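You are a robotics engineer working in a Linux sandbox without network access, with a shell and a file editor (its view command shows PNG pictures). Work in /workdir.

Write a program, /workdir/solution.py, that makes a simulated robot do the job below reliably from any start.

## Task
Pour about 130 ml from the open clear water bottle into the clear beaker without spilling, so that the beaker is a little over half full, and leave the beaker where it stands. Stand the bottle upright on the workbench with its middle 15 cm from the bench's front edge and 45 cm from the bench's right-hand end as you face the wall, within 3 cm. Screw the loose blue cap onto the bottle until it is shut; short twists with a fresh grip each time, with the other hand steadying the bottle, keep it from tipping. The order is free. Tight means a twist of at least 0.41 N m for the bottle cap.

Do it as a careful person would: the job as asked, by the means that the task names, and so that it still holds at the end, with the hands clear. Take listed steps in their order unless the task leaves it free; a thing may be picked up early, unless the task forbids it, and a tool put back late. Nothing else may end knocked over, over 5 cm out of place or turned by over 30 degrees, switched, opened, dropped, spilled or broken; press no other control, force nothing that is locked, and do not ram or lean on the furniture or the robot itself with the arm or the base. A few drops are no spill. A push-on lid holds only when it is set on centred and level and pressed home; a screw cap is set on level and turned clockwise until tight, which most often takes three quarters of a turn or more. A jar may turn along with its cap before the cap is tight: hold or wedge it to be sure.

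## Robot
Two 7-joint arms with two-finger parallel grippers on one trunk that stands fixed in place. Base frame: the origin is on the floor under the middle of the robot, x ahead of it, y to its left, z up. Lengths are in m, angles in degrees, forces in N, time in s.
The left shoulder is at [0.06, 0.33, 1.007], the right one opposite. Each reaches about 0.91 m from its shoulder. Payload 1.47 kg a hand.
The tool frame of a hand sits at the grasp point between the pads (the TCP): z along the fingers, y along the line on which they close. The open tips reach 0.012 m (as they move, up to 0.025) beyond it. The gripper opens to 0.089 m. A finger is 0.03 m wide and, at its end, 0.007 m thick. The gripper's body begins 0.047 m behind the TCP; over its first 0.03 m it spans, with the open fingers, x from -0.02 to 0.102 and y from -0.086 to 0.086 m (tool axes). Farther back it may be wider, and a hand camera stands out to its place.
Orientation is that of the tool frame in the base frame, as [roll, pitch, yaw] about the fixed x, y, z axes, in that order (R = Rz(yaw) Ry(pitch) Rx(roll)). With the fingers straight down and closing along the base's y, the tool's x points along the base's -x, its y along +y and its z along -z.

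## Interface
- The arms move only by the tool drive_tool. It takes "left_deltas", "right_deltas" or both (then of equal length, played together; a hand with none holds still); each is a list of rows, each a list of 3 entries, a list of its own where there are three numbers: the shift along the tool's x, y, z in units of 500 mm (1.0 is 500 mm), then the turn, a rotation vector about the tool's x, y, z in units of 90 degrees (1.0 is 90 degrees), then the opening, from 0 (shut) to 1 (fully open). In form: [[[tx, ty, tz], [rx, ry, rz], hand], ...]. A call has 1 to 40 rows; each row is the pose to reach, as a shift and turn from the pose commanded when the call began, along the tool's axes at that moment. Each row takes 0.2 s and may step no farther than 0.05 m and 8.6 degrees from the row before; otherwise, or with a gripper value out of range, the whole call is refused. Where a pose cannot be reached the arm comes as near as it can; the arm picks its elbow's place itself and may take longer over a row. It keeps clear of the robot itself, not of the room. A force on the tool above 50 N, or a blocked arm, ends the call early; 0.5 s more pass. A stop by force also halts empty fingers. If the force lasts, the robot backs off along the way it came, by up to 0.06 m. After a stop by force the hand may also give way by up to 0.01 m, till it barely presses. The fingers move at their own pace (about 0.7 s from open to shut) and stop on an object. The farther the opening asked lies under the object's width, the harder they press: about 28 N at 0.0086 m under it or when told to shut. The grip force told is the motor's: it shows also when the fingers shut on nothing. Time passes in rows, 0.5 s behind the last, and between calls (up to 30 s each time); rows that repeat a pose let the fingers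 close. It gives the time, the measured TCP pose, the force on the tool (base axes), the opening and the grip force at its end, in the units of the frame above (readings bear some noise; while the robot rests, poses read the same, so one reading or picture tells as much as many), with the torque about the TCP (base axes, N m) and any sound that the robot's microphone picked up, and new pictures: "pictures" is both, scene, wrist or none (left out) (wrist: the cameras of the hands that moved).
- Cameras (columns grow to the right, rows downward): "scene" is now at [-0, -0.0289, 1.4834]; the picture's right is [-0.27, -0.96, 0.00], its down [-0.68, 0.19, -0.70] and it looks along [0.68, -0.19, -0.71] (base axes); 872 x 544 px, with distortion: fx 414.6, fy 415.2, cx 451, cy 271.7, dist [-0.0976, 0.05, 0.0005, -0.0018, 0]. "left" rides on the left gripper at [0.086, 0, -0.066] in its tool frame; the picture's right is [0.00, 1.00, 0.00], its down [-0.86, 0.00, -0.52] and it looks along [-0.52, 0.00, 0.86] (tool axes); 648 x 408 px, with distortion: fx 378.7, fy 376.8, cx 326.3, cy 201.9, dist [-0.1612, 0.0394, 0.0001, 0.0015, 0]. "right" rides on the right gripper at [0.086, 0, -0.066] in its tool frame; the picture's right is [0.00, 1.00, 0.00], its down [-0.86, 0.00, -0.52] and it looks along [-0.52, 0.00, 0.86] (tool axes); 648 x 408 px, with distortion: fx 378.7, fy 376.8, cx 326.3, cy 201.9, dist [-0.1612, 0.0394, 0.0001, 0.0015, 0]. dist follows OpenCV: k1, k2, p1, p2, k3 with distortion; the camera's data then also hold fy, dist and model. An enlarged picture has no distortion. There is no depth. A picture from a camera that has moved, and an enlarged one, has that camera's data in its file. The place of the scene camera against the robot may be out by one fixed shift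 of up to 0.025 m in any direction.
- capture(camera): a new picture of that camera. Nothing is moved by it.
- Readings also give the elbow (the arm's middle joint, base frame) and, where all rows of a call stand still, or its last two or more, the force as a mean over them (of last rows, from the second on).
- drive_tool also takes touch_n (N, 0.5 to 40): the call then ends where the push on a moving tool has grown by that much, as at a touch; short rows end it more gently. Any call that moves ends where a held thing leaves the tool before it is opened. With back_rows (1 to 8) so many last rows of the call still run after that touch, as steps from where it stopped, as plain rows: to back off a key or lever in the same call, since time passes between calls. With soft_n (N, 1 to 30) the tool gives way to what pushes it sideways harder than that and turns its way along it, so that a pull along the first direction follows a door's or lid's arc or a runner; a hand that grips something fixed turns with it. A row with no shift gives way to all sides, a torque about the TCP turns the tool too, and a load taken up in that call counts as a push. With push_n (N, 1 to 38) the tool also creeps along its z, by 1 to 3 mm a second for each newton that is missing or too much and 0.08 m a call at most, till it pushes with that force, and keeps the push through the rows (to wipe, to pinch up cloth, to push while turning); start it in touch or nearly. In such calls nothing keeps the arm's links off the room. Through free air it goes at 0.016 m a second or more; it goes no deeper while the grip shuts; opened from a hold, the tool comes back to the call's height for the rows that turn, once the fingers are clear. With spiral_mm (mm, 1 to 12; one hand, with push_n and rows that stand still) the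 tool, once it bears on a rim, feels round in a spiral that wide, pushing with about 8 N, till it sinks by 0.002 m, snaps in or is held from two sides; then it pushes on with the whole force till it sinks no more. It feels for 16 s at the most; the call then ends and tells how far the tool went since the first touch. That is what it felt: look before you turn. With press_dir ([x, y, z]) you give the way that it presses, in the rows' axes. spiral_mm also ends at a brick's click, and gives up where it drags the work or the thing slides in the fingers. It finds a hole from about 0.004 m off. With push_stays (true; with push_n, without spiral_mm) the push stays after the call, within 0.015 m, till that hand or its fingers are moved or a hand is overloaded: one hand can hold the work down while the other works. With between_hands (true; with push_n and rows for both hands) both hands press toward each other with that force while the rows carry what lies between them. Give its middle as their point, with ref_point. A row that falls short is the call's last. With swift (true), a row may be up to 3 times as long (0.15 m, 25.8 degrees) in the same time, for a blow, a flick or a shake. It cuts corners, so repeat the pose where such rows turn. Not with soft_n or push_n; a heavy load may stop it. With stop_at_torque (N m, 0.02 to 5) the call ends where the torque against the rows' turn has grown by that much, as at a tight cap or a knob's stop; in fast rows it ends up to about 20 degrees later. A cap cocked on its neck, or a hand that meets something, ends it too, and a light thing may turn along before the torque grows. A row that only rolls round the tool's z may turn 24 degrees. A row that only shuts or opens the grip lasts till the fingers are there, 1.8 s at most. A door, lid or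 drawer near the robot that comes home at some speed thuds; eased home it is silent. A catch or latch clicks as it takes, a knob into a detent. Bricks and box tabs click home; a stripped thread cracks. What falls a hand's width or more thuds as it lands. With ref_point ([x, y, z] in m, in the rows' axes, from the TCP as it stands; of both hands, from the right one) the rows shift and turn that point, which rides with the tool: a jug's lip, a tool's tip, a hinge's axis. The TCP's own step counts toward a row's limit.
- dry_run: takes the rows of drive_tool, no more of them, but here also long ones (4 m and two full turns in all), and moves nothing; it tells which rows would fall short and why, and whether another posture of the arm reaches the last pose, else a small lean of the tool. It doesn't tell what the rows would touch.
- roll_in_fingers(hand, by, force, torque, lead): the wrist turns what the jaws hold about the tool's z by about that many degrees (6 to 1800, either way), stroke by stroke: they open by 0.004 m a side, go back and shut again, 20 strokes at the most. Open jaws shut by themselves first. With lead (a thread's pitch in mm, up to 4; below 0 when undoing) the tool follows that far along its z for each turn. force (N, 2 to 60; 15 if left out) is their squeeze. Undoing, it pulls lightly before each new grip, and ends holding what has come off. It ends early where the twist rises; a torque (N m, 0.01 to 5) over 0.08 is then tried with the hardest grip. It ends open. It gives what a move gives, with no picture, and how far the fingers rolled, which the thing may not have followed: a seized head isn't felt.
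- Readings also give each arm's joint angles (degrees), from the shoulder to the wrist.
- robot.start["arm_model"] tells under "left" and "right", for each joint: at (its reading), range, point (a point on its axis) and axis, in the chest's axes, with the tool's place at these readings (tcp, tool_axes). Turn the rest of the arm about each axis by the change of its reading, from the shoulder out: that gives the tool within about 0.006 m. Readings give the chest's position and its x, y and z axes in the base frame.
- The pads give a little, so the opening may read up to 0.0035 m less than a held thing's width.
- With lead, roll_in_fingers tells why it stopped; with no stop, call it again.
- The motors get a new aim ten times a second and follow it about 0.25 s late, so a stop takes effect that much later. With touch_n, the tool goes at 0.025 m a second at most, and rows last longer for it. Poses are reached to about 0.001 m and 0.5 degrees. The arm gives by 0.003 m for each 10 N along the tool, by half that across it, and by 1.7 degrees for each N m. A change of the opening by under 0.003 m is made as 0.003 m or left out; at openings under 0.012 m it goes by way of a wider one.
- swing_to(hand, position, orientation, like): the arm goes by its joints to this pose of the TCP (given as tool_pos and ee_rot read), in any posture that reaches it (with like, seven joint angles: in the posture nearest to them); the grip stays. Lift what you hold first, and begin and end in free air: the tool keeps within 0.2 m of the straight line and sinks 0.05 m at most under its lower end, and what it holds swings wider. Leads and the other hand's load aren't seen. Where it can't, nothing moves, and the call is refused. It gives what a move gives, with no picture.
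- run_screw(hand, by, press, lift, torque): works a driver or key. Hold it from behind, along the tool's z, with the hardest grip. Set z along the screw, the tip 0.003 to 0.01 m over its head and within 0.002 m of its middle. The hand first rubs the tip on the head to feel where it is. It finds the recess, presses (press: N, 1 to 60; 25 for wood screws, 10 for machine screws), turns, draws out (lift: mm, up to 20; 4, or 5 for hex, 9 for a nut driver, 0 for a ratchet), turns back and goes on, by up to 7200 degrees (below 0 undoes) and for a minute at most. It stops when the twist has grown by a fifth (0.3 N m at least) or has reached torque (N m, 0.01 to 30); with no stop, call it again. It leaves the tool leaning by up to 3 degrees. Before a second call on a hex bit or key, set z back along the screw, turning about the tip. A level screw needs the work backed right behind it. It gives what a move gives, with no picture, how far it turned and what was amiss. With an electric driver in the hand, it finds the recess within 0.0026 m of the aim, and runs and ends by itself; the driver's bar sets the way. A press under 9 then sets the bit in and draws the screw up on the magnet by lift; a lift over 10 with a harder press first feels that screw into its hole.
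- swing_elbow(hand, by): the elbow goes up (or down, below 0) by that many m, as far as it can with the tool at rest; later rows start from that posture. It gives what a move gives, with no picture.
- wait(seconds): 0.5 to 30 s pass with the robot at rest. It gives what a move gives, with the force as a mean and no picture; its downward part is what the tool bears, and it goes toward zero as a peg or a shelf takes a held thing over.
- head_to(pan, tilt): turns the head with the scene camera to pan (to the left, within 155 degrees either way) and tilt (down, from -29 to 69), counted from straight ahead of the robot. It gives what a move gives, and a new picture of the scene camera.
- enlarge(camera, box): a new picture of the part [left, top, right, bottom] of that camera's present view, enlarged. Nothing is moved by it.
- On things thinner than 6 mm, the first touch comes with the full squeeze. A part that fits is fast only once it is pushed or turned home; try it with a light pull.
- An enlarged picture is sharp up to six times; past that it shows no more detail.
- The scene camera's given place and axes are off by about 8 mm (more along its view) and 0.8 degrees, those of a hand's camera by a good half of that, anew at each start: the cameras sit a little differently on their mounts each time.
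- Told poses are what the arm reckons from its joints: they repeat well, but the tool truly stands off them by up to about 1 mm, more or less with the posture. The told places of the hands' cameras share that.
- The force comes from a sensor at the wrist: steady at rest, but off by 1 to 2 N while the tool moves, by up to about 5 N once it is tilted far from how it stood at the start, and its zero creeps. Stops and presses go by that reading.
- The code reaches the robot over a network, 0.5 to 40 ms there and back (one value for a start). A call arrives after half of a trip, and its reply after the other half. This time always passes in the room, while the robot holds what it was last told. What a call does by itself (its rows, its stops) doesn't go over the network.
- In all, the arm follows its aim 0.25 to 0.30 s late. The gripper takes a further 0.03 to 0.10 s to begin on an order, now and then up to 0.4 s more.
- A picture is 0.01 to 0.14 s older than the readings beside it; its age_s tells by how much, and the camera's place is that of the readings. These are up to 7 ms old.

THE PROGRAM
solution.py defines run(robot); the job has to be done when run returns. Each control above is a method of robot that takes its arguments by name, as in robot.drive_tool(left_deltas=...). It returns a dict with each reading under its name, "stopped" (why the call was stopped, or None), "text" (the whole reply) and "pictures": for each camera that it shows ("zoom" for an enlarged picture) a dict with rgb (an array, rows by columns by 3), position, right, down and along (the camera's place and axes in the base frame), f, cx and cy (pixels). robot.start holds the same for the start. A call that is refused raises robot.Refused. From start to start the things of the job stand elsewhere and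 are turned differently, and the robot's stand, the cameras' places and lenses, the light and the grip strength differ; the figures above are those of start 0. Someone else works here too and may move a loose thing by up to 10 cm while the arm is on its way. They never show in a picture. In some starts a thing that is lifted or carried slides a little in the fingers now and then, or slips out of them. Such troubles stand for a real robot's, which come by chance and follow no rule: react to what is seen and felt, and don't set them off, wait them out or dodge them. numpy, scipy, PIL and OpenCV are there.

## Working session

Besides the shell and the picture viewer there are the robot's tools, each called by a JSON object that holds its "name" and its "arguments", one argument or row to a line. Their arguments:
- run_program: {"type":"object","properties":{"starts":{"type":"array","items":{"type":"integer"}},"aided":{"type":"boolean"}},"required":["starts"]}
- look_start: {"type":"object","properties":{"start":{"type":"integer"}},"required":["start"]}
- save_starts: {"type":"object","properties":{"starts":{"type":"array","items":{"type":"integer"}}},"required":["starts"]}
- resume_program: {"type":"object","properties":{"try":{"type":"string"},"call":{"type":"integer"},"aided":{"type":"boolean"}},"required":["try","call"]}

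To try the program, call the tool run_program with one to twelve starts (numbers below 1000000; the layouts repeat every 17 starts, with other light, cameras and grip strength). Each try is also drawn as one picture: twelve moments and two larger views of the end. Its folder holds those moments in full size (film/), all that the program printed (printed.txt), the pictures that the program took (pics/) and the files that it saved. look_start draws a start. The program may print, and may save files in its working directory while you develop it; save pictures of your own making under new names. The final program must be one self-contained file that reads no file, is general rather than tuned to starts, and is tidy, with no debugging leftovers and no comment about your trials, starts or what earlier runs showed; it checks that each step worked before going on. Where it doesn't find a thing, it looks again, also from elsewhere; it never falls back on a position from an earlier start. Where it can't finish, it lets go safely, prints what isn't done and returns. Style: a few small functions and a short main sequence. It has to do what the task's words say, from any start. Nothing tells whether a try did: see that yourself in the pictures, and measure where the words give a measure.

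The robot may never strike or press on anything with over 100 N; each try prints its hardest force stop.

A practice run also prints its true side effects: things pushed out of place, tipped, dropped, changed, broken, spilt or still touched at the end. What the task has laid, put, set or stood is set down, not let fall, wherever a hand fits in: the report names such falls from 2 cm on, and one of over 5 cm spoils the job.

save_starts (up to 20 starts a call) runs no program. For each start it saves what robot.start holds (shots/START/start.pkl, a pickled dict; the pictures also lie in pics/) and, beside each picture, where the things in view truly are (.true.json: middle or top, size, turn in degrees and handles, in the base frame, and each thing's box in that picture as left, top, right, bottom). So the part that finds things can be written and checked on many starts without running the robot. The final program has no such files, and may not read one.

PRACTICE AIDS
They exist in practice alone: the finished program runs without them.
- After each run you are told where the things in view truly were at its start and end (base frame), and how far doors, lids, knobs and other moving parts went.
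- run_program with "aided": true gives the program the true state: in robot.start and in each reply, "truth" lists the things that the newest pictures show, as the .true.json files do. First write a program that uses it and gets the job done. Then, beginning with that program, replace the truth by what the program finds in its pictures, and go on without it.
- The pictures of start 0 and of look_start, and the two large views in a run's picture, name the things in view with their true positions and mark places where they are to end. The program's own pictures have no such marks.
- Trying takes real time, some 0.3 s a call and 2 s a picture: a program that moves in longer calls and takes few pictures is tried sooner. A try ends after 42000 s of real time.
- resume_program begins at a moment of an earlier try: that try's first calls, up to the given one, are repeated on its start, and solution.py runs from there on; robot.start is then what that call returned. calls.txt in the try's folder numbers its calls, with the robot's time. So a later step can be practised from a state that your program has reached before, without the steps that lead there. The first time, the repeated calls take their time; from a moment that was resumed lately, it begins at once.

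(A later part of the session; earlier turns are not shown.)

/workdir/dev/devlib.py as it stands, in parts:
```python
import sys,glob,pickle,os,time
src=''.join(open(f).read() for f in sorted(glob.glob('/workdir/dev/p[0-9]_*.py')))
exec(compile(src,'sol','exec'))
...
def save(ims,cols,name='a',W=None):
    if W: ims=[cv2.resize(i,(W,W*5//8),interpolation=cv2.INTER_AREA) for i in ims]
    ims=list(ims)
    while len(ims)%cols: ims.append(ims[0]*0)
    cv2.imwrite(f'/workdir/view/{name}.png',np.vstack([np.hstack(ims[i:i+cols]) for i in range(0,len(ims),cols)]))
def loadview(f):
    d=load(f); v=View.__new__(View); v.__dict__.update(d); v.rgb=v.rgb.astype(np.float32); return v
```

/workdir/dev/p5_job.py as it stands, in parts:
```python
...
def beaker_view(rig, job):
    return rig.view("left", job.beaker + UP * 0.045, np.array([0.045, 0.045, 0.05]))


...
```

```bash
cd /workdir; cat > /tmp/m.py <<'E'
import sys; sys.path.insert(0,'/workdir/dev')
from devlib import *
ims=[]
for d,idx in (('18',[1,14,20,30]),('21',[1,10,14,18]),('17',[1,10,16,19])):
    fs=sorted(glob.glob(f'/workdir/runs/011_start{d}/*beaker_view.pkl'))
    for i in idx:
        v=loadview(fs[min(i,len(fs)-1)]); im=v.rgb[::-1,::-1,::-1].astype(np.uint8)[:,100:-100].copy(); cv2.putText(im,f'{d}:{i}',(3,14),0,.5,(0,255,255),1); ims.append(cv2.resize(im,(400,366),interpolation=cv2.INTER_AREA))
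save(ims,4)
E
python3 /tmp/m.py; ls -l --time-style=full-iso runs/011_start*/log.txt runs/011_start*/001* | awk '{print $7,$9}' | cut -c1-8,19-50
```

```text
22:50:07 runs/011_start17/001_scene_from
23:20:44 runs/011_start17/log.txt
22:50:07 runs/011_start18/001_scene_from
23:41:21 runs/011_start18/log.txt
22:50:21 runs/011_start20/001_scene_from
23:26:02 runs/011_start20/log.txt
22:50:21 runs/011_start21/001_scene_from
00:58:49 runs/011_start21/log.txt
22:50:06 runs/011_start22/001_scene_from
23:17:03 runs/011_start22/log.txt
22:50:07 runs/011_start24/001_scene_from
23:15:37 runs/011_start24/log.txt
```

View /workdir/view/a.png

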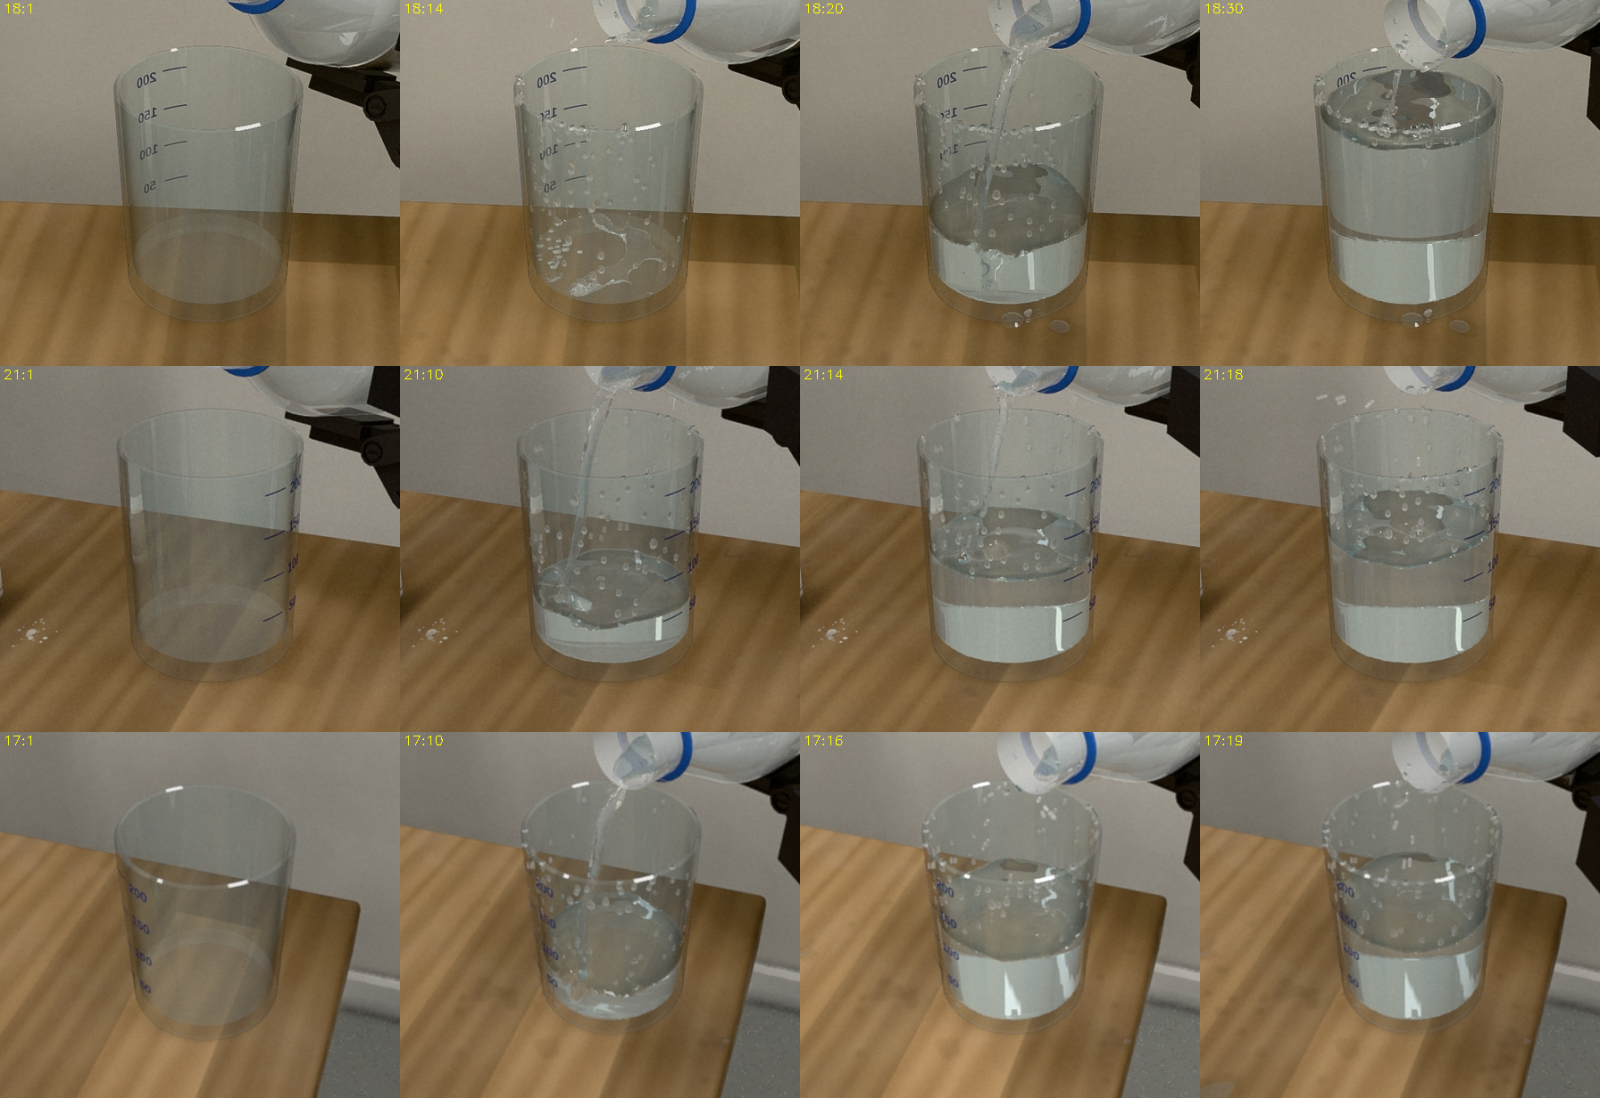

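```bash
cd /workdir/dev; wc -l p*.py hooks.py; cat p1_head.py p2_vision.py
```

```text
   86 p1_head.py
  143 p2_vision.py
  154 p3_find.py
  134 p4_rig.py
  336 p5_job.py
  178 p6_cap.py
   61 hooks.py
 1092 total
"""Pour water from the bottle into the beaker, cap the bottle and stand it at its place.

The right hand holds the bottle from the side. The left hand watches the pour and handles the cap.
Lengths are in metres, angles in degrees, volumes in millilitres.
"""
import warnings
from contextlib import suppress

import cv2
import numpy as np
from scipy.ndimage import gaussian_filter1d, label, map_coordinates, maximum_filter
from scipy.optimize import least_squares
from scipy.spatial.transform import Rotation

warnings.filterwarnings("ignore", message="Gimbal lock")

# The job.
POUR_ML = 131.0
GOAL_FROM_FRONT, GOAL_FROM_END = 0.15, 0.45
TWIST = 0.58

# The things, as (radius, height) of upright cylinders.
CAP = (0.017, 0.016)
RING = (0.017, 0.0016)          # the blue collar on the bottle's neck
CAPPED = (0.017, 0.0208)        # the collar and the shut cap over it
BEAKER = (0.0328, 0.085)
BEAKER_BORE, BEAKER_FLOOR = 0.0304, 0.0038
RING_HEIGHT = 0.1702
BOTTLE_HEIGHT, BOTTLE_RADIUS, MOUTH_RADIUS = 0.188, 0.033, 0.0135
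BOTTLE_PROFILE = ([0.0, 0.008, 0.127, 0.166, 0.169, 0.188], [0.027, 0.033, 0.033, 0.015, 0.0135, 0.0135])
BOTTLE_GRAMS = 52.0
BACKED_UP_ML = 20.0             # what stands higher than the lip while the water runs
BENCH_HEIGHT, BENCH_THICKNESS = 0.85, 0.04

# The robot.
SHOULDER = {"left": np.array([0.06, 0.33, 1.007]), "right": np.array([0.06, -0.33, 1.007])}
FULL_OPENING = 0.0887
CAMERA_PLACE = np.array([0.0862, 0.0, -0.0663])
CAMERA_AXES = np.array([[0.0, -0.8555, -0.5178], [1.0, 0.0, 0.0], [0.0, -0.5178, 0.8555]])
UP = np.array([0.0, 0.0, 1.0])
REST = {"left": np.array([0.42, 0.42, 1.20]), "right": np.array([0.48, -0.15, 1.14])}
POSTURE = {"left": [0, 10, 0, 90, 0, 80, 100], "right": [30, 10, 5, 135, -150, 55, 150]}

# Heights of the tool over a thing's foot.
HIGH_GRIP, LOW_GRIP, CAP_GRIP = 0.112, 0.075, 0.026
SLID_GRIP = 0.145               # the farthest that the bottle can slide and still be held
OVER_BEAKER = SLID_GRIP + BEAKER[1] + 0.01


class Failed(Exception):
    """A step that could not be done."""


# ---------------------------------------------------------------- geometry

def turn(vector):
    return Rotation.from_rotvec(vector, degrees=True).as_matrix()


def unit(vector):
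    return vector / np.linalg.norm(vector, axis=-1, keepdims=True)


def heading(yaw):
    return turn(UP * yaw)[:, 0]


def bearing(origin, point):
    return np.degrees(np.arctan2(point[1] - origin[1], point[0] - origin[0]))


def apart(a, b):
    return np.linalg.norm((np.asarray(a) - b)[..., :2], axis=-1)


def sideways(yaw, tilt=0.0, pitch=0.0):
    """Fingers level along yaw, camera on top; tilt tips a held bottle to the left."""
    level = np.array([[0.0, 0.0, 1.0], [0.0, -1.0, 0.0], [1.0, 0.0, 0.0]])
    return turn(UP * yaw) @ turn([0, pitch, 0]) @ level @ turn(UP * -tilt)


def downward(yaw, lean=0.0):
    """Fingers down, camera looking along yaw; lean swings the fingers toward yaw."""
    return turn(UP * yaw) @ turn([0, -lean, 0]) @ np.diag([-1.0, 1.0, -1.0])


# ---------------------------------------------------------------- pictures

class View:
    """A picture with its camera's place and axes (columns: right, down, along)."""

    def __init__(self, picture, place, axes):
        self.rgb = picture["rgb"].astype(np.float32)
        self.place, self.axes = place, axes
        self.focal = np.array([picture["f"], picture.get("fy", picture["f"])])
        self.centre = np.array([picture["cx"], picture["cy"]])
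        self.dist = np.array(picture.get("dist", np.zeros(5)), float)
        self.size = np.array(self.rgb.shape[1::-1])

    def project(self, points):
        local = (np.asarray(points) - self.place) @ self.axes
        depth = np.maximum(local[..., 2], 1e-3)
        x, y = np.clip(local[..., 0] / depth, -3, 3), np.clip(local[..., 1] / depth, -3, 3)
        k1, k2, p1, p2, k3 = self.dist
        r2 = x * x + y * y
        gain = 1 + r2 * (k1 + r2 * (k2 + r2 * k3))
        bent = np.stack([x * gain + 2 * p1 * x * y + p2 * (r2 + 2 * x * x),
                         y * gain + 2 * p2 * x * y + p1 * (r2 + 2 * y * y)], -1)
        return self.centre + self.focal * bent

    def shows(self, pixels, margin=0):
        return np.all((pixels >= margin) & (pixels <= self.size - 1 - margin), axis=-1)

    def scale(self, point):
        """Pixels per metre at a point."""
        return self.focal[0] / max((point - self.place) @ self.axes[:, 2], 0.02)

    def smooth(self, sigma=0.8):
        return cv2.GaussianBlur(self.rgb, (0, 0), sigma)

    def coolness(self):
        """Low on wood, higher on glass and water, whatever the light."""
        rgb = self.smooth() + 8
        return np.log(rgb[..., 2] / rgb[..., 0])

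    def blueness(self):
        rgb = self.smooth()
        return (rgb[..., 2] - np.maximum(rgb[..., 0], rgb[..., 1])) / (rgb[..., 2] + 25)

    def blue_excess(self):
        rgb = self.smooth()
        return (rgb[..., 2] - (rgb[..., 0] + rgb[..., 1]) / 2) / 255


def sample(image, pixels):
    return map_coordinates(image, [pixels[..., 1], pixels[..., 0]], order=1, mode="nearest")


def cylinder_outline(eye, foot, radius, height, frame=np.eye(3), count=24):
    """Points on the outline of cylinders as seen from eye, and the same points moved outward."""
    local = (eye - foot) @ frame
    facing = np.arctan2(local[..., 1], local[..., 0])[..., None]
    half = np.arccos(np.clip(radius / np.hypot(local[..., 0], local[..., 1]), 0, 0.999))[..., None]
    steps = np.linspace(-0.96, 0.96, count)
    near, far = facing + half * steps, facing + np.pi + (np.pi - half) * steps
    above = local[..., 2:]
    arcs = [(np.where(above > 0, near, far), 0 * steps, -1), (np.where(above > height, far, near), 0 * steps + height, 1)]
    wall = np.linspace(0.08, 0.92, max(2, int(count * height / radius / 3))) * height
    arcs += [(facing + side * half + 0 * wall, wall, 0) for side in (-1, 1)]
    points, moved = [], []
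    for angle, z, rise in arcs:
        radial = np.stack([np.cos(angle), np.sin(angle), 0 * angle], -1)
        point = radius * radial + z[:, None] * UP
        tangent = np.cross(UP, radial) if rise else UP + 0 * radial
        normal = unit(np.cross(tangent, point - local[..., None, :]))
        normal *= np.sign(np.sum(normal * (point - UP * height / 2), -1, keepdims=True))
        points.append(point)
        moved.append(point + 0.001 * normal)
    return tuple(np.concatenate(p, -2) @ frame.T + foot[..., None, :] for p in (points, moved))


def fit_outline(view, image, outline, spread, reaches, contrast):
    """Pull a model's outline onto edges where the image falls outward by at least contrast.

    outline(change) gives the outline's points and the same points moved outward; spread is
    how large each part of the change may be. Returns the change and the share that matched.
    """
    change = np.zeros(len(spread))
    for reach in reaches:
        points, outer = (view.project(p) for p in outline(change))
        normals = unit(outer - points)
        steps = np.arange(-reach - 3, reach + 3.1, 0.5)
        profile = sample(image, points[:, None] + steps[:, None] * normals[:, None])
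        fall = -gaussian_filter1d(profile, 2.0, axis=1, order=1) * 7
        best = 6 + np.argmax((fall * np.exp(-0.4 * (steps / reach) ** 2))[:, 6:-6], 1)
        before, peak, after = (fall[np.arange(len(best)), best + k] for k in (-1, 0, 1))
        nudge = np.clip(0.5 * (before - after) / np.minimum(before - 2 * peak + after, -1e-6), -1, 1)
        edges = points + (steps[best] + 0.5 * nudge)[:, None] * normals
        good = (peak > contrast) & view.shows(edges, 2)
        if good.sum() < 8:
            return change, 0.0

        def misses(trial):
            return np.sum((view.project(outline(trial)[0]) - edges) * normals, 1)[good]

        def costs(scaled):
            miss = misses(scaled * spread)
            return np.append(miss / (1 + (miss / (0.25 * reach)) ** 2) ** 0.35, 0.7 * scaled)

        change = least_squares(costs, change / spread, max_nfev=12).x * spread
    return change, np.sum(np.abs(misses(change)) < 0.5 * reaches[-1]) / len(points)


def finger_outline(half_opening):
    """The open fingers' outline in the tool frame, and the same points moved outward."""
    edges = [((0.015, 0.0072, 0.009), (0.015, 0.0072, -0.002), (0, 1, 0)),
             ((0.015, 0.0083, -0.006), (0.015, 0.0083, -0.016), (0, 1, 0)),
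             ((0.0145, 0.003, 0.0108), (0.0145, 0.006, 0.0108), (0, 0, 1)),
             ((0.009, 0.0, 0.0104), (-0.011, 0.0, 0.0104), (0, 0, 1)),
             ((-0.014, 0.0, 0.006), (-0.014, 0.0, -0.004), (-1, 0, 0))]
    points, outer = [], []
    for side in (-1, 1):
        for start, end, outward in edges:
            line = (np.linspace(start, end, 10) + [0, half_opening, 0]) * [1, side, 1]
            normal = np.cross(line[-1] - line[0], line - CAMERA_PLACE)
            normal *= np.sign(normal @ (np.array(outward) * [1, side, 1]))[:, None]
            points.append(line)
            outer.append(line + 0.001 * unit(normal))
    return np.concatenate(points), np.concatenate(outer)


def fit_mount(picture, opening):
    """A hand camera's true place and axes in the tool frame, from where it sees the fingers."""
    view = View(picture, CAMERA_PLACE, CAMERA_AXES)
    dark = -np.sqrt(view.smooth().max(2))
    model = np.array(finger_outline(opening / 2))
    shifts = np.mgrid[-12:13, -12:13, -12:13].reshape(3, -1).T * 0.001
    points, outer = (view.project(p[::2] - shifts[:, None]) for p in model)
    across = 3 * unit(outer - points)
    fall = np.clip(sample(dark, points - across) - sample(dark, points + across), -1, 2.5)
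    shift = shifts[np.argmax(fall.mean(1))]

    def outline(change):
        return (model - CAMERA_PLACE - shift - change[:3]) @ turn(change[3:]) + CAMERA_PLACE

    change, share = fit_outline(view, dark, outline, np.array([0.005] * 3 + [0.2] * 3), (5, 3, 2), 0.6)
    return CAMERA_PLACE + shift + change[:3], turn(change[3:]) @ CAMERA_AXES, share
```

```bash
cd /workdir/dev; cat p3_find.py p4_rig.py
```

```text
# ---------------------------------------------------------------- finding things

DISC = [(0, 0.015, 1), (0.021, 0.026, -1.5)]
HOOP = [(0, 0.010, -0.7), (0.0135, 0.0175, 1), (0.020, 0.026, -0.7)]


def grid(centre, half, step):
    """Level points about centre, out to half (one length, or one each for x and y)."""
    x, y = (np.arange(-h, h + step / 2, step) for h in np.broadcast_to(half, 2))
    return centre + np.stack(np.meshgrid(x, y, [0.0], indexing="ij"), -1)[:, :, 0]


def peaks(score, points, least, size, count=4):
    rows, cols = np.nonzero((score == maximum_filter(score, size)) & (score > least))
    order = np.argsort(-score[rows, cols])[:count]
    return points[rows[order], cols[order]]


def fit_cylinder(view, image, foot, shape, contrast, rise, frame=np.eye(3), reach=0.005):
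    """Refine a cylinder's foot; rise is how unsure its height is. Also gives the share matched."""
    wide = max(4.0, reach * view.scale(foot))
    spread = np.array([0.01, 0.01, rise])
    change, share = fit_outline(
        view, image, lambda change: cylinder_outline(view.place, foot + change, *shape, frame),
        spread, (wide, max(3.0, wide / 2), max(3.0, wide / 4)), contrast)
    return foot + change, share


def find_blue(view, centre, half, shape, bands, rise):
    """The foot of a blue round thing; bands (from, to, weight) say how blue it is about its top."""
    step = 0.001
    tops = grid(centre + UP * shape[1], np.add(half, 0.03), step)
    pixels = view.project(tops)
    blue = np.clip(sample(view.blueness(), pixels), 0, 0.35) * view.shows(pixels)
    radius = np.hypot(*np.mgrid[-26:27, -26:27]) * step
    masks = [((radius >= low) & (radius < high), weight) for low, high, weight in bands]
    score = cv2.filter2D(blue, -1, sum(mask * weight / mask.sum() for mask, weight in masks))
    fits = [fit_cylinder(view, view.blue_excess(), top - UP * shape[1], shape, 0.04, rise)
            for top in peaks(score, tops, 0.035, 25)]
    return next((foot for foot, share in fits if share > 0.55), None)


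def find_cap(view, centre, half, rise=0.002):
    return find_blue(view, centre, half, CAP, DISC, rise)


def find_bottle(view, centre, half, rise=0.002, capped=False):
    shape, bands = (CAPPED, DISC) if capped else (RING, HOOP)
    ring = find_blue(view, centre + UP * RING_HEIGHT, half, shape, bands, rise)
    return None if ring is None else ring - UP * RING_HEIGHT


def find_held(view, foot, frame, shape, slides):
    """The foot of a blue thing in the fingers, which may have slid from foot by one of slides."""
    blue = view.blue_excess()
    points, outer = cylinder_outline(view.place, foot + slides, *shape, frame, 12)
    within, beyond = (view.project(points + step * (outer - points)) for step in (-0.8, 0.8))
    score = (np.clip(sample(blue, within) - sample(blue, beyond), -0.1, 0.1) * view.shows(beyond)).mean(-1)
    foot, share = fit_cylinder(view, blue, foot + slides[score.argmax()], shape, 0.03, 0.01, frame, 0.0015)
    DBG.append(share)
    return foot if share > 0.4 else None


def beaker_match(view, cool, feet, count):
    """How well beakers at these feet match: in having a cool line for a rim, and a cool inside."""
    def across(foot, shape, steps):
        points, outer = cylinder_outline(view.place, foot, *shape, count=count)
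        pixels = [view.project(points + step * (outer - points)) for step in steps]
        return [sample(cool, p) for p in pixels], view.shows(pixels[-1])

    (within, on, beyond), seen = across(feet + UP * BEAKER[1], (BEAKER[0], 0.0001), (-2.2, 0, 2.2))
    rim = np.clip(on - 0.7 * np.maximum(within, beyond) - 0.3 * np.minimum(within, beyond), -0.03, 0.08) * seen
    (within, beyond), seen = across(feet + UP * 0.006, (0.029, 0.07), (-2.5, 2.5))
    inside = np.delete(np.clip(within - beyond, -0.04, 0.1) * seen, np.s_[count:2 * count], -1)
    return rim.mean(-1) + 0.6 * inside.mean(-1)


def find_beaker(view, centre, half, bottle=None):
    """The beaker's foot: glass is less warm in colour than the wood behind it."""
    cool = view.coolness()
    feet = grid(centre, half, 0.003)
    score = beaker_match(view, cv2.GaussianBlur(cool, (0, 0), 0.0007 * view.scale(centre)), feet, 10)
    if bottle is not None:
        body = view.project(bottle + np.linspace(0.02, 0.16, 15)[:, None] * UP)
        gap = np.linalg.norm(view.project(feet + UP * 0.04)[:, :, None] - body, axis=-1).min(-1)
        score[gap < 0.025 * view.scale(bottle)] = 0
    best, found = 0.06, None
    for foot in peaks(score, feet, 0.01, 9):
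        for reach, step in ((0.018, 0.001), (0.0015, 0.0003)):
            near = grid(foot, reach, step).reshape(-1, 3)
            match = beaker_match(view, cool, near, 24)
            foot = near[match.argmax()]
        DBG.append(match.max())
        if match.max() > best:
            best, found = match.max(), foot
    return found


def fit_edge(points, axis):
    """The straight run among boundary points that lies across an axis, as (offset, slope)."""
    across, along = points[:, axis], points[:, 1 - axis]
    best = np.zeros(len(points), bool)
    for slope in np.linspace(-0.25, 0.25, 51):
        offsets = across - slope * along
        close = np.abs(offsets[:, None] - offsets) < 0.004
        if len(points) and close.sum(1).max() > best.sum():
            best = close[close.sum(1).argmax()]
    return np.polyfit(along[best], across[best], 1)[::-1] if best.sum() >= 30 else None


def find_corner(view, centre, half):
    """The bench top's front right corner and the front edge's direction to the left."""
    points = grid(centre, half, 0.003)
    pixels = view.project(points)
    seen = view.shows(pixels, 3)
    cool = cv2.GaussianBlur(sample(view.coolness(), pixels), (0, 0), 1.0)
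    if seen.sum() < 1000:
        return None
    wood, grey = np.percentile(cool[seen], [8, 85])
    warm = seen & (cool < (wood + grey) / 2)
    light = sample(view.smooth()[..., 0], pixels)
    parts, count = label(warm & (light > 0.3 * np.percentile(light[warm], 75)))
    if grey - wood < 0.3 or not count:
        return None
    bench = parts == np.argmax(np.bincount(parts.ravel())[1:]) + 1
    lines = []
    for axis in (0, 1):
        mask, visible, places = (np.swapaxes(a, 0, axis) for a in (bench, seen, points))
        first, run = mask.argmax(0), np.arange(mask.shape[1])
        rim = places[first, run][(first > 0) & visible[first - 1, run]]
        if len(rim) and view.place[axis] < np.median(rim[:, axis]):
            rim += (rim - view.place) * BENCH_THICKNESS / (view.place[2] - centre[2])
        lines.append(fit_edge(rim, axis))
    if lines[0] is None or lines[1] is None:
        return None
    (front, skew), (end, lean) = lines
    x, y = np.linalg.solve([[1, -skew], [-lean, 1]], [front, end])
    return np.array([x, y, centre[2]]), unit(np.array([skew, 1.0, 0.0]))


def read_beaker(empty, filled, foot, most):
    """Millilitres in the beaker, from where the rim of the water's surface has appeared."""
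    change = filled.coolness() - empty.coolness()
    amounts = np.arange(12.0, most, 0.5)
    heights = BEAKER_FLOOR + amounts * 1e-6 / (np.pi * BEAKER_BORE ** 2)
    angles = np.radians(bearing(filled.place, foot) + np.linspace(-65, 65, 41))
    far = foot + BEAKER_BORE * np.stack([np.cos(angles), np.sin(angles), 0 * angles], -1)
    below, above = (sample(change, filled.project(far + (heights + dz)[:, None, None] * UP))
                    for dz in (-0.001, 0.001))
    score = gaussian_filter1d(np.median(below - above, 1), 2)
    DBG.append(score.max())
    return amounts[score.argmax()] if score.max() > 0.04 else None


# ---------------------------------------------------------------- the robot

class Rig:
    """The robot's calls in base-frame terms, with its latest readings."""

    def __init__(self, robot):
        self.robot = robot
        self.now = dict(robot.start)
        self.lenses = dict(robot.start["pictures"])
        self.opening = {hand: 1.0 for hand in SHOULDER}
        self.mount = {hand: (CAMERA_PLACE, CAMERA_AXES) for hand in SHOULDER}
        self.head_error = np.zeros(3)

    def call(self, name, **arguments):
        reply = getattr(self.robot, name)(**arguments)
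        self.now.update(reply)
        return reply

    def pose(self, hand):
        angles = Rotation.from_euler("xyz", self.now[hand + "_ee_rot"], degrees=True)
        return np.array(self.now[hand + "_tool_pos"]), angles.as_matrix()

    def width(self, hand):
        return self.now[hand + "_grip_width"]

    def rows(self, hand, poses):
        place, axes = self.pose(hand)
        return {hand + "_deltas": [[(axes.T @ (p - place) / 0.5).tolist(),
                                    (Rotation.from_matrix(axes.T @ a).as_rotvec(degrees=True) / 90).tolist(),
                                    float(self.opening[hand])] for p, a in poses]}

    def reaches(self, hand, *poses):
        return "fall short" not in self.robot.dry_run(**self.rows(hand, poses))["text"]

    def drive(self, hand, poses, **options):
        """Play one row for each pose; returns why it stopped, if it did."""
        return self.call("drive_tool", **self.rows(hand, poses), **options)["stopped"]

    def follow(self, hand, poses):
        """Play the poses, and make sure that the hand has come to the last one."""
        for rows in (poses, poses[-1:] * 3):
            for first in range(0, len(rows), 40):
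                stopped = self.drive(hand, rows[first:first + 40])
                if stopped:
                    raise Failed(f"the {hand} hand was {stopped}")
            place, axes = self.pose(hand)
            off = Rotation.from_matrix(axes.T @ poses[-1][1]).magnitude()
            if np.linalg.norm(place - poses[-1][0]) < 0.005 and off < np.radians(3):
                return
        raise Failed(f"the {hand} hand did not reach its pose")

    def move(self, hand, place, axes=None, speed=0.16):
        """A straight, eased move at no more than speed (m/s)."""
        start, start_axes = self.pose(hand)
        spin = Rotation.from_matrix(start_axes.T @ (start_axes if axes is None else axes)).as_rotvec(degrees=True)
        seconds = max(np.linalg.norm(place - start) / speed, np.linalg.norm(spin) / 35)
        self.follow(hand, [(start + s * (place - start), start_axes @ turn(s * spin)) for s in eased(seconds)])

    def shift(self, hand, by, speed=0.16):
        self.move(hand, self.pose(hand)[0] + by, speed=speed)

    def lower(self, hand, lowest, force):
        """Go down until something bears the hand; False if nothing does before that height."""
        place, axes = self.pose(hand)
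        for _ in range(3):
            start = self.pose(hand)[0][2]
            heights = np.linspace(start, lowest, int(np.clip((start - lowest) / 0.003, 3, 40)))[1:]
            if not self.drive(hand, [(np.append(place[:2], z), axes) for z in heights], touch_n=force):
                return False
            if start - self.pose(hand)[0][2] < 0.002:
                break
        return True

    def grip(self, hand, opening):
        self.opening[hand] = opening
        self.drive(hand, [self.pose(hand)] * 2)

    def swing(self, hand, axes):
        """Go by the joints to the hand's resting place, or near it, in the arm's working posture."""
        angles = Rotation.from_matrix(axes).as_euler("xyz", degrees=True).tolist()
        for aside in ([0, 0, 0], [0.04, -0.06, 0.03], [0.04, 0.06, 0.03], [-0.02, -0.12, 0.06]):
            with suppress(self.robot.Refused):
                place = (REST[hand] + aside).tolist()
                if not self.call("swing_to", hand=hand, position=place, orientation=angles, like=POSTURE[hand])["stopped"]:
                    return
        raise Failed(f"the {hand} arm found no way to its working posture")

    def load(self, hand):
        """The downward force on the tool, averaged over a few small bobs."""
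        place, axes = self.pose(hand)
        forces = []
        for rise in (0.002, 0.001, 0.0):
            self.drive(hand, [(place + UP * rise, axes)] * 6)
            forces.append(-self.now[hand + "_ft_force"][2])
        return np.mean(forces)

    def turn_head(self, pan, tilt):
        self.lenses["scene"] = self.call("head_to", pan=pan, tilt=tilt)["pictures"]["scene"]

    def placed(self, camera, picture, axes=None):
        told = np.column_stack([picture["right"], picture["down"], picture["along"]])
        if camera == "scene":
            return View(picture, picture["position"] - self.head_error, told)
        axes = told @ CAMERA_AXES.T if axes is None else axes
        return View(picture, self.pose(camera)[0] + axes @ self.mount[camera][0], axes @ self.mount[camera][1])

    def view(self, camera, centre=None, half=None):
        """A new picture; given a box in the room (centre, half sizes), enlarged on that."""
        if centre is not None:
            whole = self.placed(camera, self.lenses[camera], None if camera == "scene" else self.pose(camera)[1])
            pixels = whole.project(centre + np.mgrid[-1:2, -1:2, -1:2].reshape(3, -1).T * half)
            low, high = np.maximum(pixels.min(0), 0), np.minimum(pixels.max(0), whole.size)
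            if np.all(high - low > 20) and np.all(high - low < 0.8 * whole.size):
                box = [int(v) for v in (*low, *high)]
                return self.placed(camera, self.call("enlarge", camera=camera, box=box)["pictures"]["zoom"])
        return self.placed(camera, self.call("capture", camera=camera)["pictures"][camera])

    def calibrate(self, hand):
        """Find how the hand's camera really sits, from the open fingers in two pictures."""
        picture = self.call("capture", camera=hand)["pictures"][hand]
        brightest = dict(picture, rgb=np.maximum(picture["rgb"], self.lenses[hand]["rgb"]))
        place, axes, share = fit_mount(brightest, self.width(hand))
        self.lenses[hand] = brightest
        if share > 0.6:
            self.mount[hand] = place, axes
        return share > 0.6


def eased(seconds):
    """Shares of a way, one for each row, that start and end gently."""
    steps = np.linspace(0, 1, max(2, int(np.ceil(1.5 * seconds / 0.2))) + 1)[1:]
    return steps - 0.5 * np.sin(2 * np.pi * steps) / (2 * np.pi)
```

```bash
cd /workdir/dev; cat p5_job.py
```

```text
# ---------------------------------------------------------------- looking round

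class Job:
    """What is known of the bench and the things on it (their feet), and how far the work has come."""

    def __init__(self):
        self.corner = self.along = None
        self.bottle = self.beaker = self.cap = None
        self.ring = None            # the held bottle's collar, in the right tool's frame
        self.holding = set()
        self.tare = self.poured = 0.0
        self.capped = False

    def place(self, from_front, from_end):
        return self.corner + from_front * np.cross(self.along, UP) + from_end * self.along


def first_found(findings, name):
    found = next((finding for finding in findings if finding is not None), None)
    if found is None:
        raise Failed(f"the {name} was not found")
    return found


def rest(rig, hand):
    """Straight up, then to the hand's resting place."""
    rig.shift(hand, UP * max(0.002, BENCH_HEIGHT + 0.25 - rig.pose(hand)[0][2]))
    rig.move(hand, REST[hand], downward(-60) if hand == "left" else sideways(-5))


def search(rig, job, find, name):
    """Look over the front of the bench with the head, then with the left hand from two sides."""
    def findings():
        for vantage in (None, (0.45, -50), (0.75, -70)):
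            if vantage:
                rig.move("left", job.place(-0.05, vantage[0] + 0.1) + UP * 0.33, downward(vantage[1], 20))
            for from_end in (0.2, 0.55):
                centre = job.place(0.17, from_end)
                view = rig.view("left" if vantage else "scene", centre + UP * 0.09, np.array([0.17, 0.23, 0.1]))
                yield find(view, centre, (0.18, 0.22))

    try:
        return on_bench(job, first_found(findings(), name))
    finally:
        if apart(rig.pose("left")[0], REST["left"]) > 0.02:
            rest(rig, "left")


def search_bottle(rig, job):
    return search(rig, job, lambda *where: find_bottle(*where, 0.006, job.capped), "bottle")


def search_beaker(rig, job):
    return search(rig, job, lambda *where: find_beaker(*where, job.bottle), "beaker")


def search_cap(rig, job):
    return search(rig, job, lambda *where: find_cap(*where, 0.006), "cap")


def survey(rig, job):
    """Clear the head's view, calibrate the hand cameras, and find the bench and the things."""
    def from_head():
        for pan, tilt in ((-8, 42), (-25, 50), (10, 35)):
            rig.turn_head(pan, tilt)
            yield find_corner(rig.view("scene"), np.array([0.7, -0.15, BENCH_HEIGHT]), (0.4, 0.6))

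    def from_hand():
        for offset, yaw in (([-0.08, 0.12, 0.30], -45), ([-0.12, 0.04, 0.33], -25), ([-0.1, 0.2, 0.33], -60)):
            rig.move("right", rough + offset, downward(yaw))
            rig.calibrate("right")
            yield find_corner(rig.view("right"), rough + [0.1, 0.1, 0], (0.25, 0.3))

    rig.swing("left", downward(-60))
    rig.move("right", np.array([0.38, -0.48, 1.15]), downward(-70))
    for hand in SHOULDER:
        rig.calibrate(hand)
    job.corner, job.along = rough, _ = first_found(from_head(), "bench's corner")
    job.bottle = search_bottle(rig, job)
    job.beaker, job.cap = search_beaker(rig, job), search_cap(rig, job)
    job.corner, job.along = first_found(from_hand(), "bench's corner")
    rig.head_error = rough - job.corner
    for foot in (job.bottle, job.beaker, job.cap):
        foot -= rig.head_error
    rig.swing("right", sideways(-5))


# ---------------------------------------------------------------- handling the bottle

def easy_yaw(foot):
    return bearing(SHOULDER["right"], foot) - 25


def pouring_grip(rig):
    """The lowest grip from which the right camera still sees the bottle's collar."""
    return RING_HEIGHT - rig.mount["right"][0][0] + 0.010


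def room(job, foot, yaw, height):
    """The gap between the beaker and the right hand on its way to a grip at that height."""
    ahead, aside = (job.beaker - foot) @ heading(yaw), abs((job.beaker - foot) @ heading(yaw + 90))
    parts = [(-0.045, 0.052)] + ([(-0.03, 0.088), (0.015, 0.056)] if height < HIGH_GRIP else [])
    return min(np.hypot(max(ahead - front, 0), max(aside - side, 0)) for front, side in parts) - BEAKER[0]


def approach_yaw(rig, job, height):
    """The most comfortable way to the bottle that passes the beaker; None if there is none."""
    yaws = easy_yaw(job.bottle) + np.array([0, -6, 6, -12, 12, -18, -24, -30])
    return next((yaw for yaw in yaws if room(job, job.bottle, yaw, height) > 0.012
                 and rig.reaches("right", (job.bottle + UP * height, sideways(yaw)))), None)


def look_at_bottle(rig, job, yaw, back, height):
    """Look again from a stand-off; True if the bottle and the beaker are about where they were."""
    rig.move("right", job.bottle - back * heading(yaw) + UP * height, sideways(yaw))
    view, before = rig.view("right"), np.array([job.bottle, job.beaker])
    bottle = find_bottle(view, job.bottle, 0.12, 0.003, job.capped)
    if bottle is None:
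        rest(rig, "right")
        job.bottle = search_bottle(rig, job)
        return False
    job.bottle = on_bench(job, bottle)
    beaker = find_beaker(view, job.beaker, 0.12, job.bottle)
    job.beaker = job.beaker if beaker is None else beaker
    return apart([job.bottle, job.beaker], before).max() < 0.02


def close_on_bottle(rig, job):
    rig.grip("right", 0.0)
    if not 0.054 < rig.width("right") < 0.069:
        rig.grip("right", 1.0)
        raise Failed("the bottle was not between the fingers")
    job.holding.add("bottle")


def take_bottle(rig, job):
    """Grip the standing bottle from the side; high up if the beaker is too near for a lower grip."""
    for _ in range(5):
        if not look_at_bottle(rig, job, easy_yaw(job.bottle), 0.13, 0.23):
            continue
        job.tare = rig.load("right")
        ways = ((approach_yaw(rig, job, height), height) for height in (pouring_grip(rig), HIGH_GRIP))
        yaw, height = next((way for way in ways if way[0] is not None), (None, None))
        if yaw is None:
            raise Failed("the right hand has no way to the bottle")
        if look_at_bottle(rig, job, yaw, 0.065, 0.148):
            rig.move("right", job.bottle + UP * height, speed=0.1)
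            close_on_bottle(rig, job)
            job.ring = np.array([RING_HEIGHT - height, 0.0, 0.0])
            return
    raise Failed("the bottle did not stay in one place")


def regrip(rig, job, height):
    """Move the fingers up or down the standing bottle."""
    job.holding.discard("bottle")
    rig.grip("right", 1.0)
    rig.move("right", job.bottle + UP * height, speed=0.06)
    close_on_bottle(rig, job)
    job.ring = np.array([RING_HEIGHT - height, 0.0, 0.0])


def check_hold(rig, job):
    """See where the bottle's collar now sits in the right hand."""
    place, axes = rig.pose("right")
    slides = np.mgrid[-0.035:0.006:0.001, 0:1, -0.016:0.017:0.002].reshape(3, -1).T @ axes.T
    for _ in range(2):
        ring = find_held(rig.view("right"), place + axes @ job.ring, axes[:, [1, 2, 0]], RING, slides)
        if ring is not None:
            job.ring = axes.T @ (ring - place) * [1, 0, 1]
            return
    raise Failed("the bottle's collar is not to be seen in the hand")


def on_bench(job, point):
    return point * [1, 1, 0] + UP * job.corner[2]


def carry(rig, job, foot, yaw):
    """Bring the held bottle upright over foot: low, unless the beaker is near the way."""
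    place = rig.pose("right")[0]
    near = min(room(job, spot, yaw, 0.0) for spot in np.linspace(place, foot, 20)) < 0.03
    height = max(OVER_BEAKER if near else RING_HEIGHT - job.ring[0] + 0.04, place[2] - foot[2])
    rig.move("right", on_bench(job, place) + UP * height, speed=0.06)
    rig.move("right", foot + UP * height, sideways(yaw), 0.12)


def set_down(rig, job):
    """Lower the bottle by feel, wherever in the fingers it may have slid to."""
    place = rig.pose("right")[0]
    job.bottle = on_bench(job, place)
    clear = max(SLID_GRIP, RING_HEIGHT - job.ring[0]) + 0.025
    if place[2] - job.bottle[2] > clear:
        rig.move("right", job.bottle + UP * clear, speed=0.08)
    if not rig.lower("right", job.bottle[2] + LOW_GRIP - 0.008, 4):
        raise Failed("the bottle did not meet the bench")


def release_bottle(rig, job):
    """Open, and back away to where the hand's camera sees the bottle."""
    job.holding.discard("bottle")
    rig.grip("right", 1.0)
    rig.shift("right", UP * 0.05 - 0.065 * rig.pose("right")[1][:, 2], 0.08)


def beside_beaker(job):
    """Where the bottle waits before and after the pour, and the right hand's yaw there."""
    yaw = easy_yaw(job.beaker - [0, 0.1, 0])
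    return job.beaker - 0.13 * heading(yaw + 90), yaw


def move_bottle(rig, job, foot):
    carry(rig, job, foot, easy_yaw(foot))
    set_down(rig, job)


def work_spot(job):
    """A free place near the bench's front edge that the left hand reaches from above."""
    spots = [job.place(0.055, (np.array([0, y, 0]) - job.corner) @ job.along) for y in (0.2, 0.14, 0.26)]
    others = [job.beaker] if "cap" in job.holding else [job.beaker, job.cap]
    return max(spots, key=lambda spot: min(0.08, apart(others, spot).min()))


# ---------------------------------------------------------------- pouring

def kept_ml(tilt):
    """What the bottle keeps at a tilt: all that lies lower than its lip."""
    z = np.arange(0.0025, BOTTLE_HEIGHT, 0.001)
    radius = np.interp(z, *BOTTLE_PROFILE) - 0.0005
    level = np.clip(((BOTTLE_HEIGHT - z) / np.tan(np.radians(tilt)) - radius[-1]) / radius, -1, 1)
    return 1000 * np.sum(radius ** 2 * (np.arccos(-level) + level * np.sqrt(1 - level ** 2)))


def tilt_for(kept):
    tilts = np.arange(100.0, 45.0, -0.5)
    return np.interp(kept, [kept_ml(tilt) for tilt in tilts], tilts)


def pouring_pose(job, yaw, tilt):
    """The lip over the beaker, as low as the beaker's rim and the bench allow."""
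    axes = sideways(yaw, tilt)
    z = np.linspace(0, BOTTLE_HEIGHT, 95)
    underside = (job.ring + np.stack([z - RING_HEIGHT, -np.interp(z, *BOTTLE_PROFILE), 0 * z], 1)) @ axes.T
    lip = underside[-1]
    over_rim = apart(underside, lip) < BEAKER[0] + 0.005
    lowest = min(underside[:, 2].min(), (axes @ [-0.01, -0.086, 0])[2])
    height = max(BEAKER[1] + 0.007 - underside[over_rim, 2].min(), 0.012 - lowest)
    return job.beaker - lip * [1, 1, 0] + UP * height, axes


def tip(rig, job, yaw, start, end):
    """Tip the bottle on about its lip, which is brought back over the beaker if it has slid."""
    off = rig.pose("right")[0] - pouring_pose(job, yaw, start)[0]
    poses = [pouring_pose(job, yaw, tilt) for tilt in np.linspace(start, end, 5)[1:]]
    rig.follow("right", [(place + off * left, axes) for (place, axes), left in zip(poses, (0.6, 0.25, 0, 0))])
    check_hold(rig, job)


def watch_beaker(rig, job, yaw):
    """Place the left camera across from the bottle's mouth, and find the beaker from there."""
    def watching(distance, elevation):
        axes = downward(yaw - 50, 59 - elevation)
        eye = job.beaker + UP * 0.045 - distance * (axes @ CAMERA_AXES)[:, 2]
        return eye - axes @ CAMERA_PLACE, axes

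    for _ in range(4):
        poses = (watching(*way) for way in ((0.30, 42), (0.33, 38), (0.37, 33), (0.42, 28), (0.48, 24)))
        rig.move("left", *first_found((pose for pose in poses if rig.reaches("left", pose)), "way to the beaker"))
        view = beaker_view(rig, job)
        seen = find_beaker(view, job.beaker, 0.025)
        if seen is not None:
            job.beaker = seen
            return
        seen = find_beaker(rig.view("left"), job.beaker, 0.13)
        job.beaker = search_beaker(rig, job) if seen is None else seen
    raise Failed("the beaker did not stay in one place")


def beaker_view(rig, job):
    return rig.view("left", job.beaker + UP * 0.045, np.array([0.045, 0.045, 0.05]))


def weigh_water(rig, job):
    return (rig.load("right") - job.tare) / 9.81 * 1000 - BOTTLE_GRAMS


def pour_by_eye(rig, job, yaw, water):
    """Tip on in ever smaller steps, reading the level after each, until the amount is in the beaker."""
    tilt, total = tilt_for(water) - 6, water + job.poured
    place, axes = pouring_pose(job, yaw, tilt - 15)
    rig.move("right", place + UP * 0.03, axes, 0.08)
    check_hold(rig, job)
    rig.move("right", *pouring_pose(job, yaw, tilt), 0.05)
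    check_hold(rig, job)
    before = beaker_view(rig, job)
    while job.poured < POUR_ML - 4 and tilt < 99:
        start, tilt = tilt, tilt + np.clip((POUR_ML - job.poured - 30) / 45, 0.15, 1.2)
        tip(rig, job, yaw, start, tilt)
        level = read_beaker(before, beaker_view(rig, job), job.beaker, job.poured + 60)
        if level is None:
            job.poured = max(job.poured, total - kept_ml(tilt) - BACKED_UP_ML)
        else:
            job.poured, total = level, level + kept_ml(tilt) + BACKED_UP_ML
        L('pour tilt %.2f level'%tilt,level,'poured %.1f total %.1f'%(job.poured,total))
    right_bottle(rig, job)
    job.poured = read_beaker(before, beaker_view(rig, job), job.beaker, job.poured + 30) or job.poured


def pour(rig, job):
    if "bottle" not in job.holding:
        take_bottle(rig, job)
    if RING_HEIGHT - job.ring[0] > pouring_grip(rig) + 0.008:
        move_bottle(rig, job, work_spot(job))
        regrip(rig, job, pouring_grip(rig))
    foot, yaw = beside_beaker(job)
    carry(rig, job, foot, yaw)
    water = weigh_water(rig, job)
    watch_beaker(rig, job, yaw)
    check_hold(rig, job)
    if RING_HEIGHT - job.ring[0] > HIGH_GRIP + 0.005:
        raise Failed("the bottle slid too far in the fingers to be poured from")
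    pour_by_eye(rig, job, yaw, water)
    rest(rig, "left")
    if job.poured < POUR_ML - 11:
        raise Failed(f"only about {job.poured:.0f} ml are in the beaker")


def right_bottle(rig, job):
    """Stop the flow over the beaker, then bring the bottle upright beside it."""
    axes = rig.pose("right")[1]
    yaw, tilt = bearing([0, 0], axes[:, 2]), np.degrees(np.arccos(np.clip(axes[2, 0], -1, 1)))
    if tilt > 50:
        rig.follow("right", [pouring_pose(job, yaw, tilt - 20 * share) for share in eased(0.9)])
    rig.move("right", beside_beaker(job)[0] + UP * OVER_BEAKER, sideways(yaw), 0.1)
```

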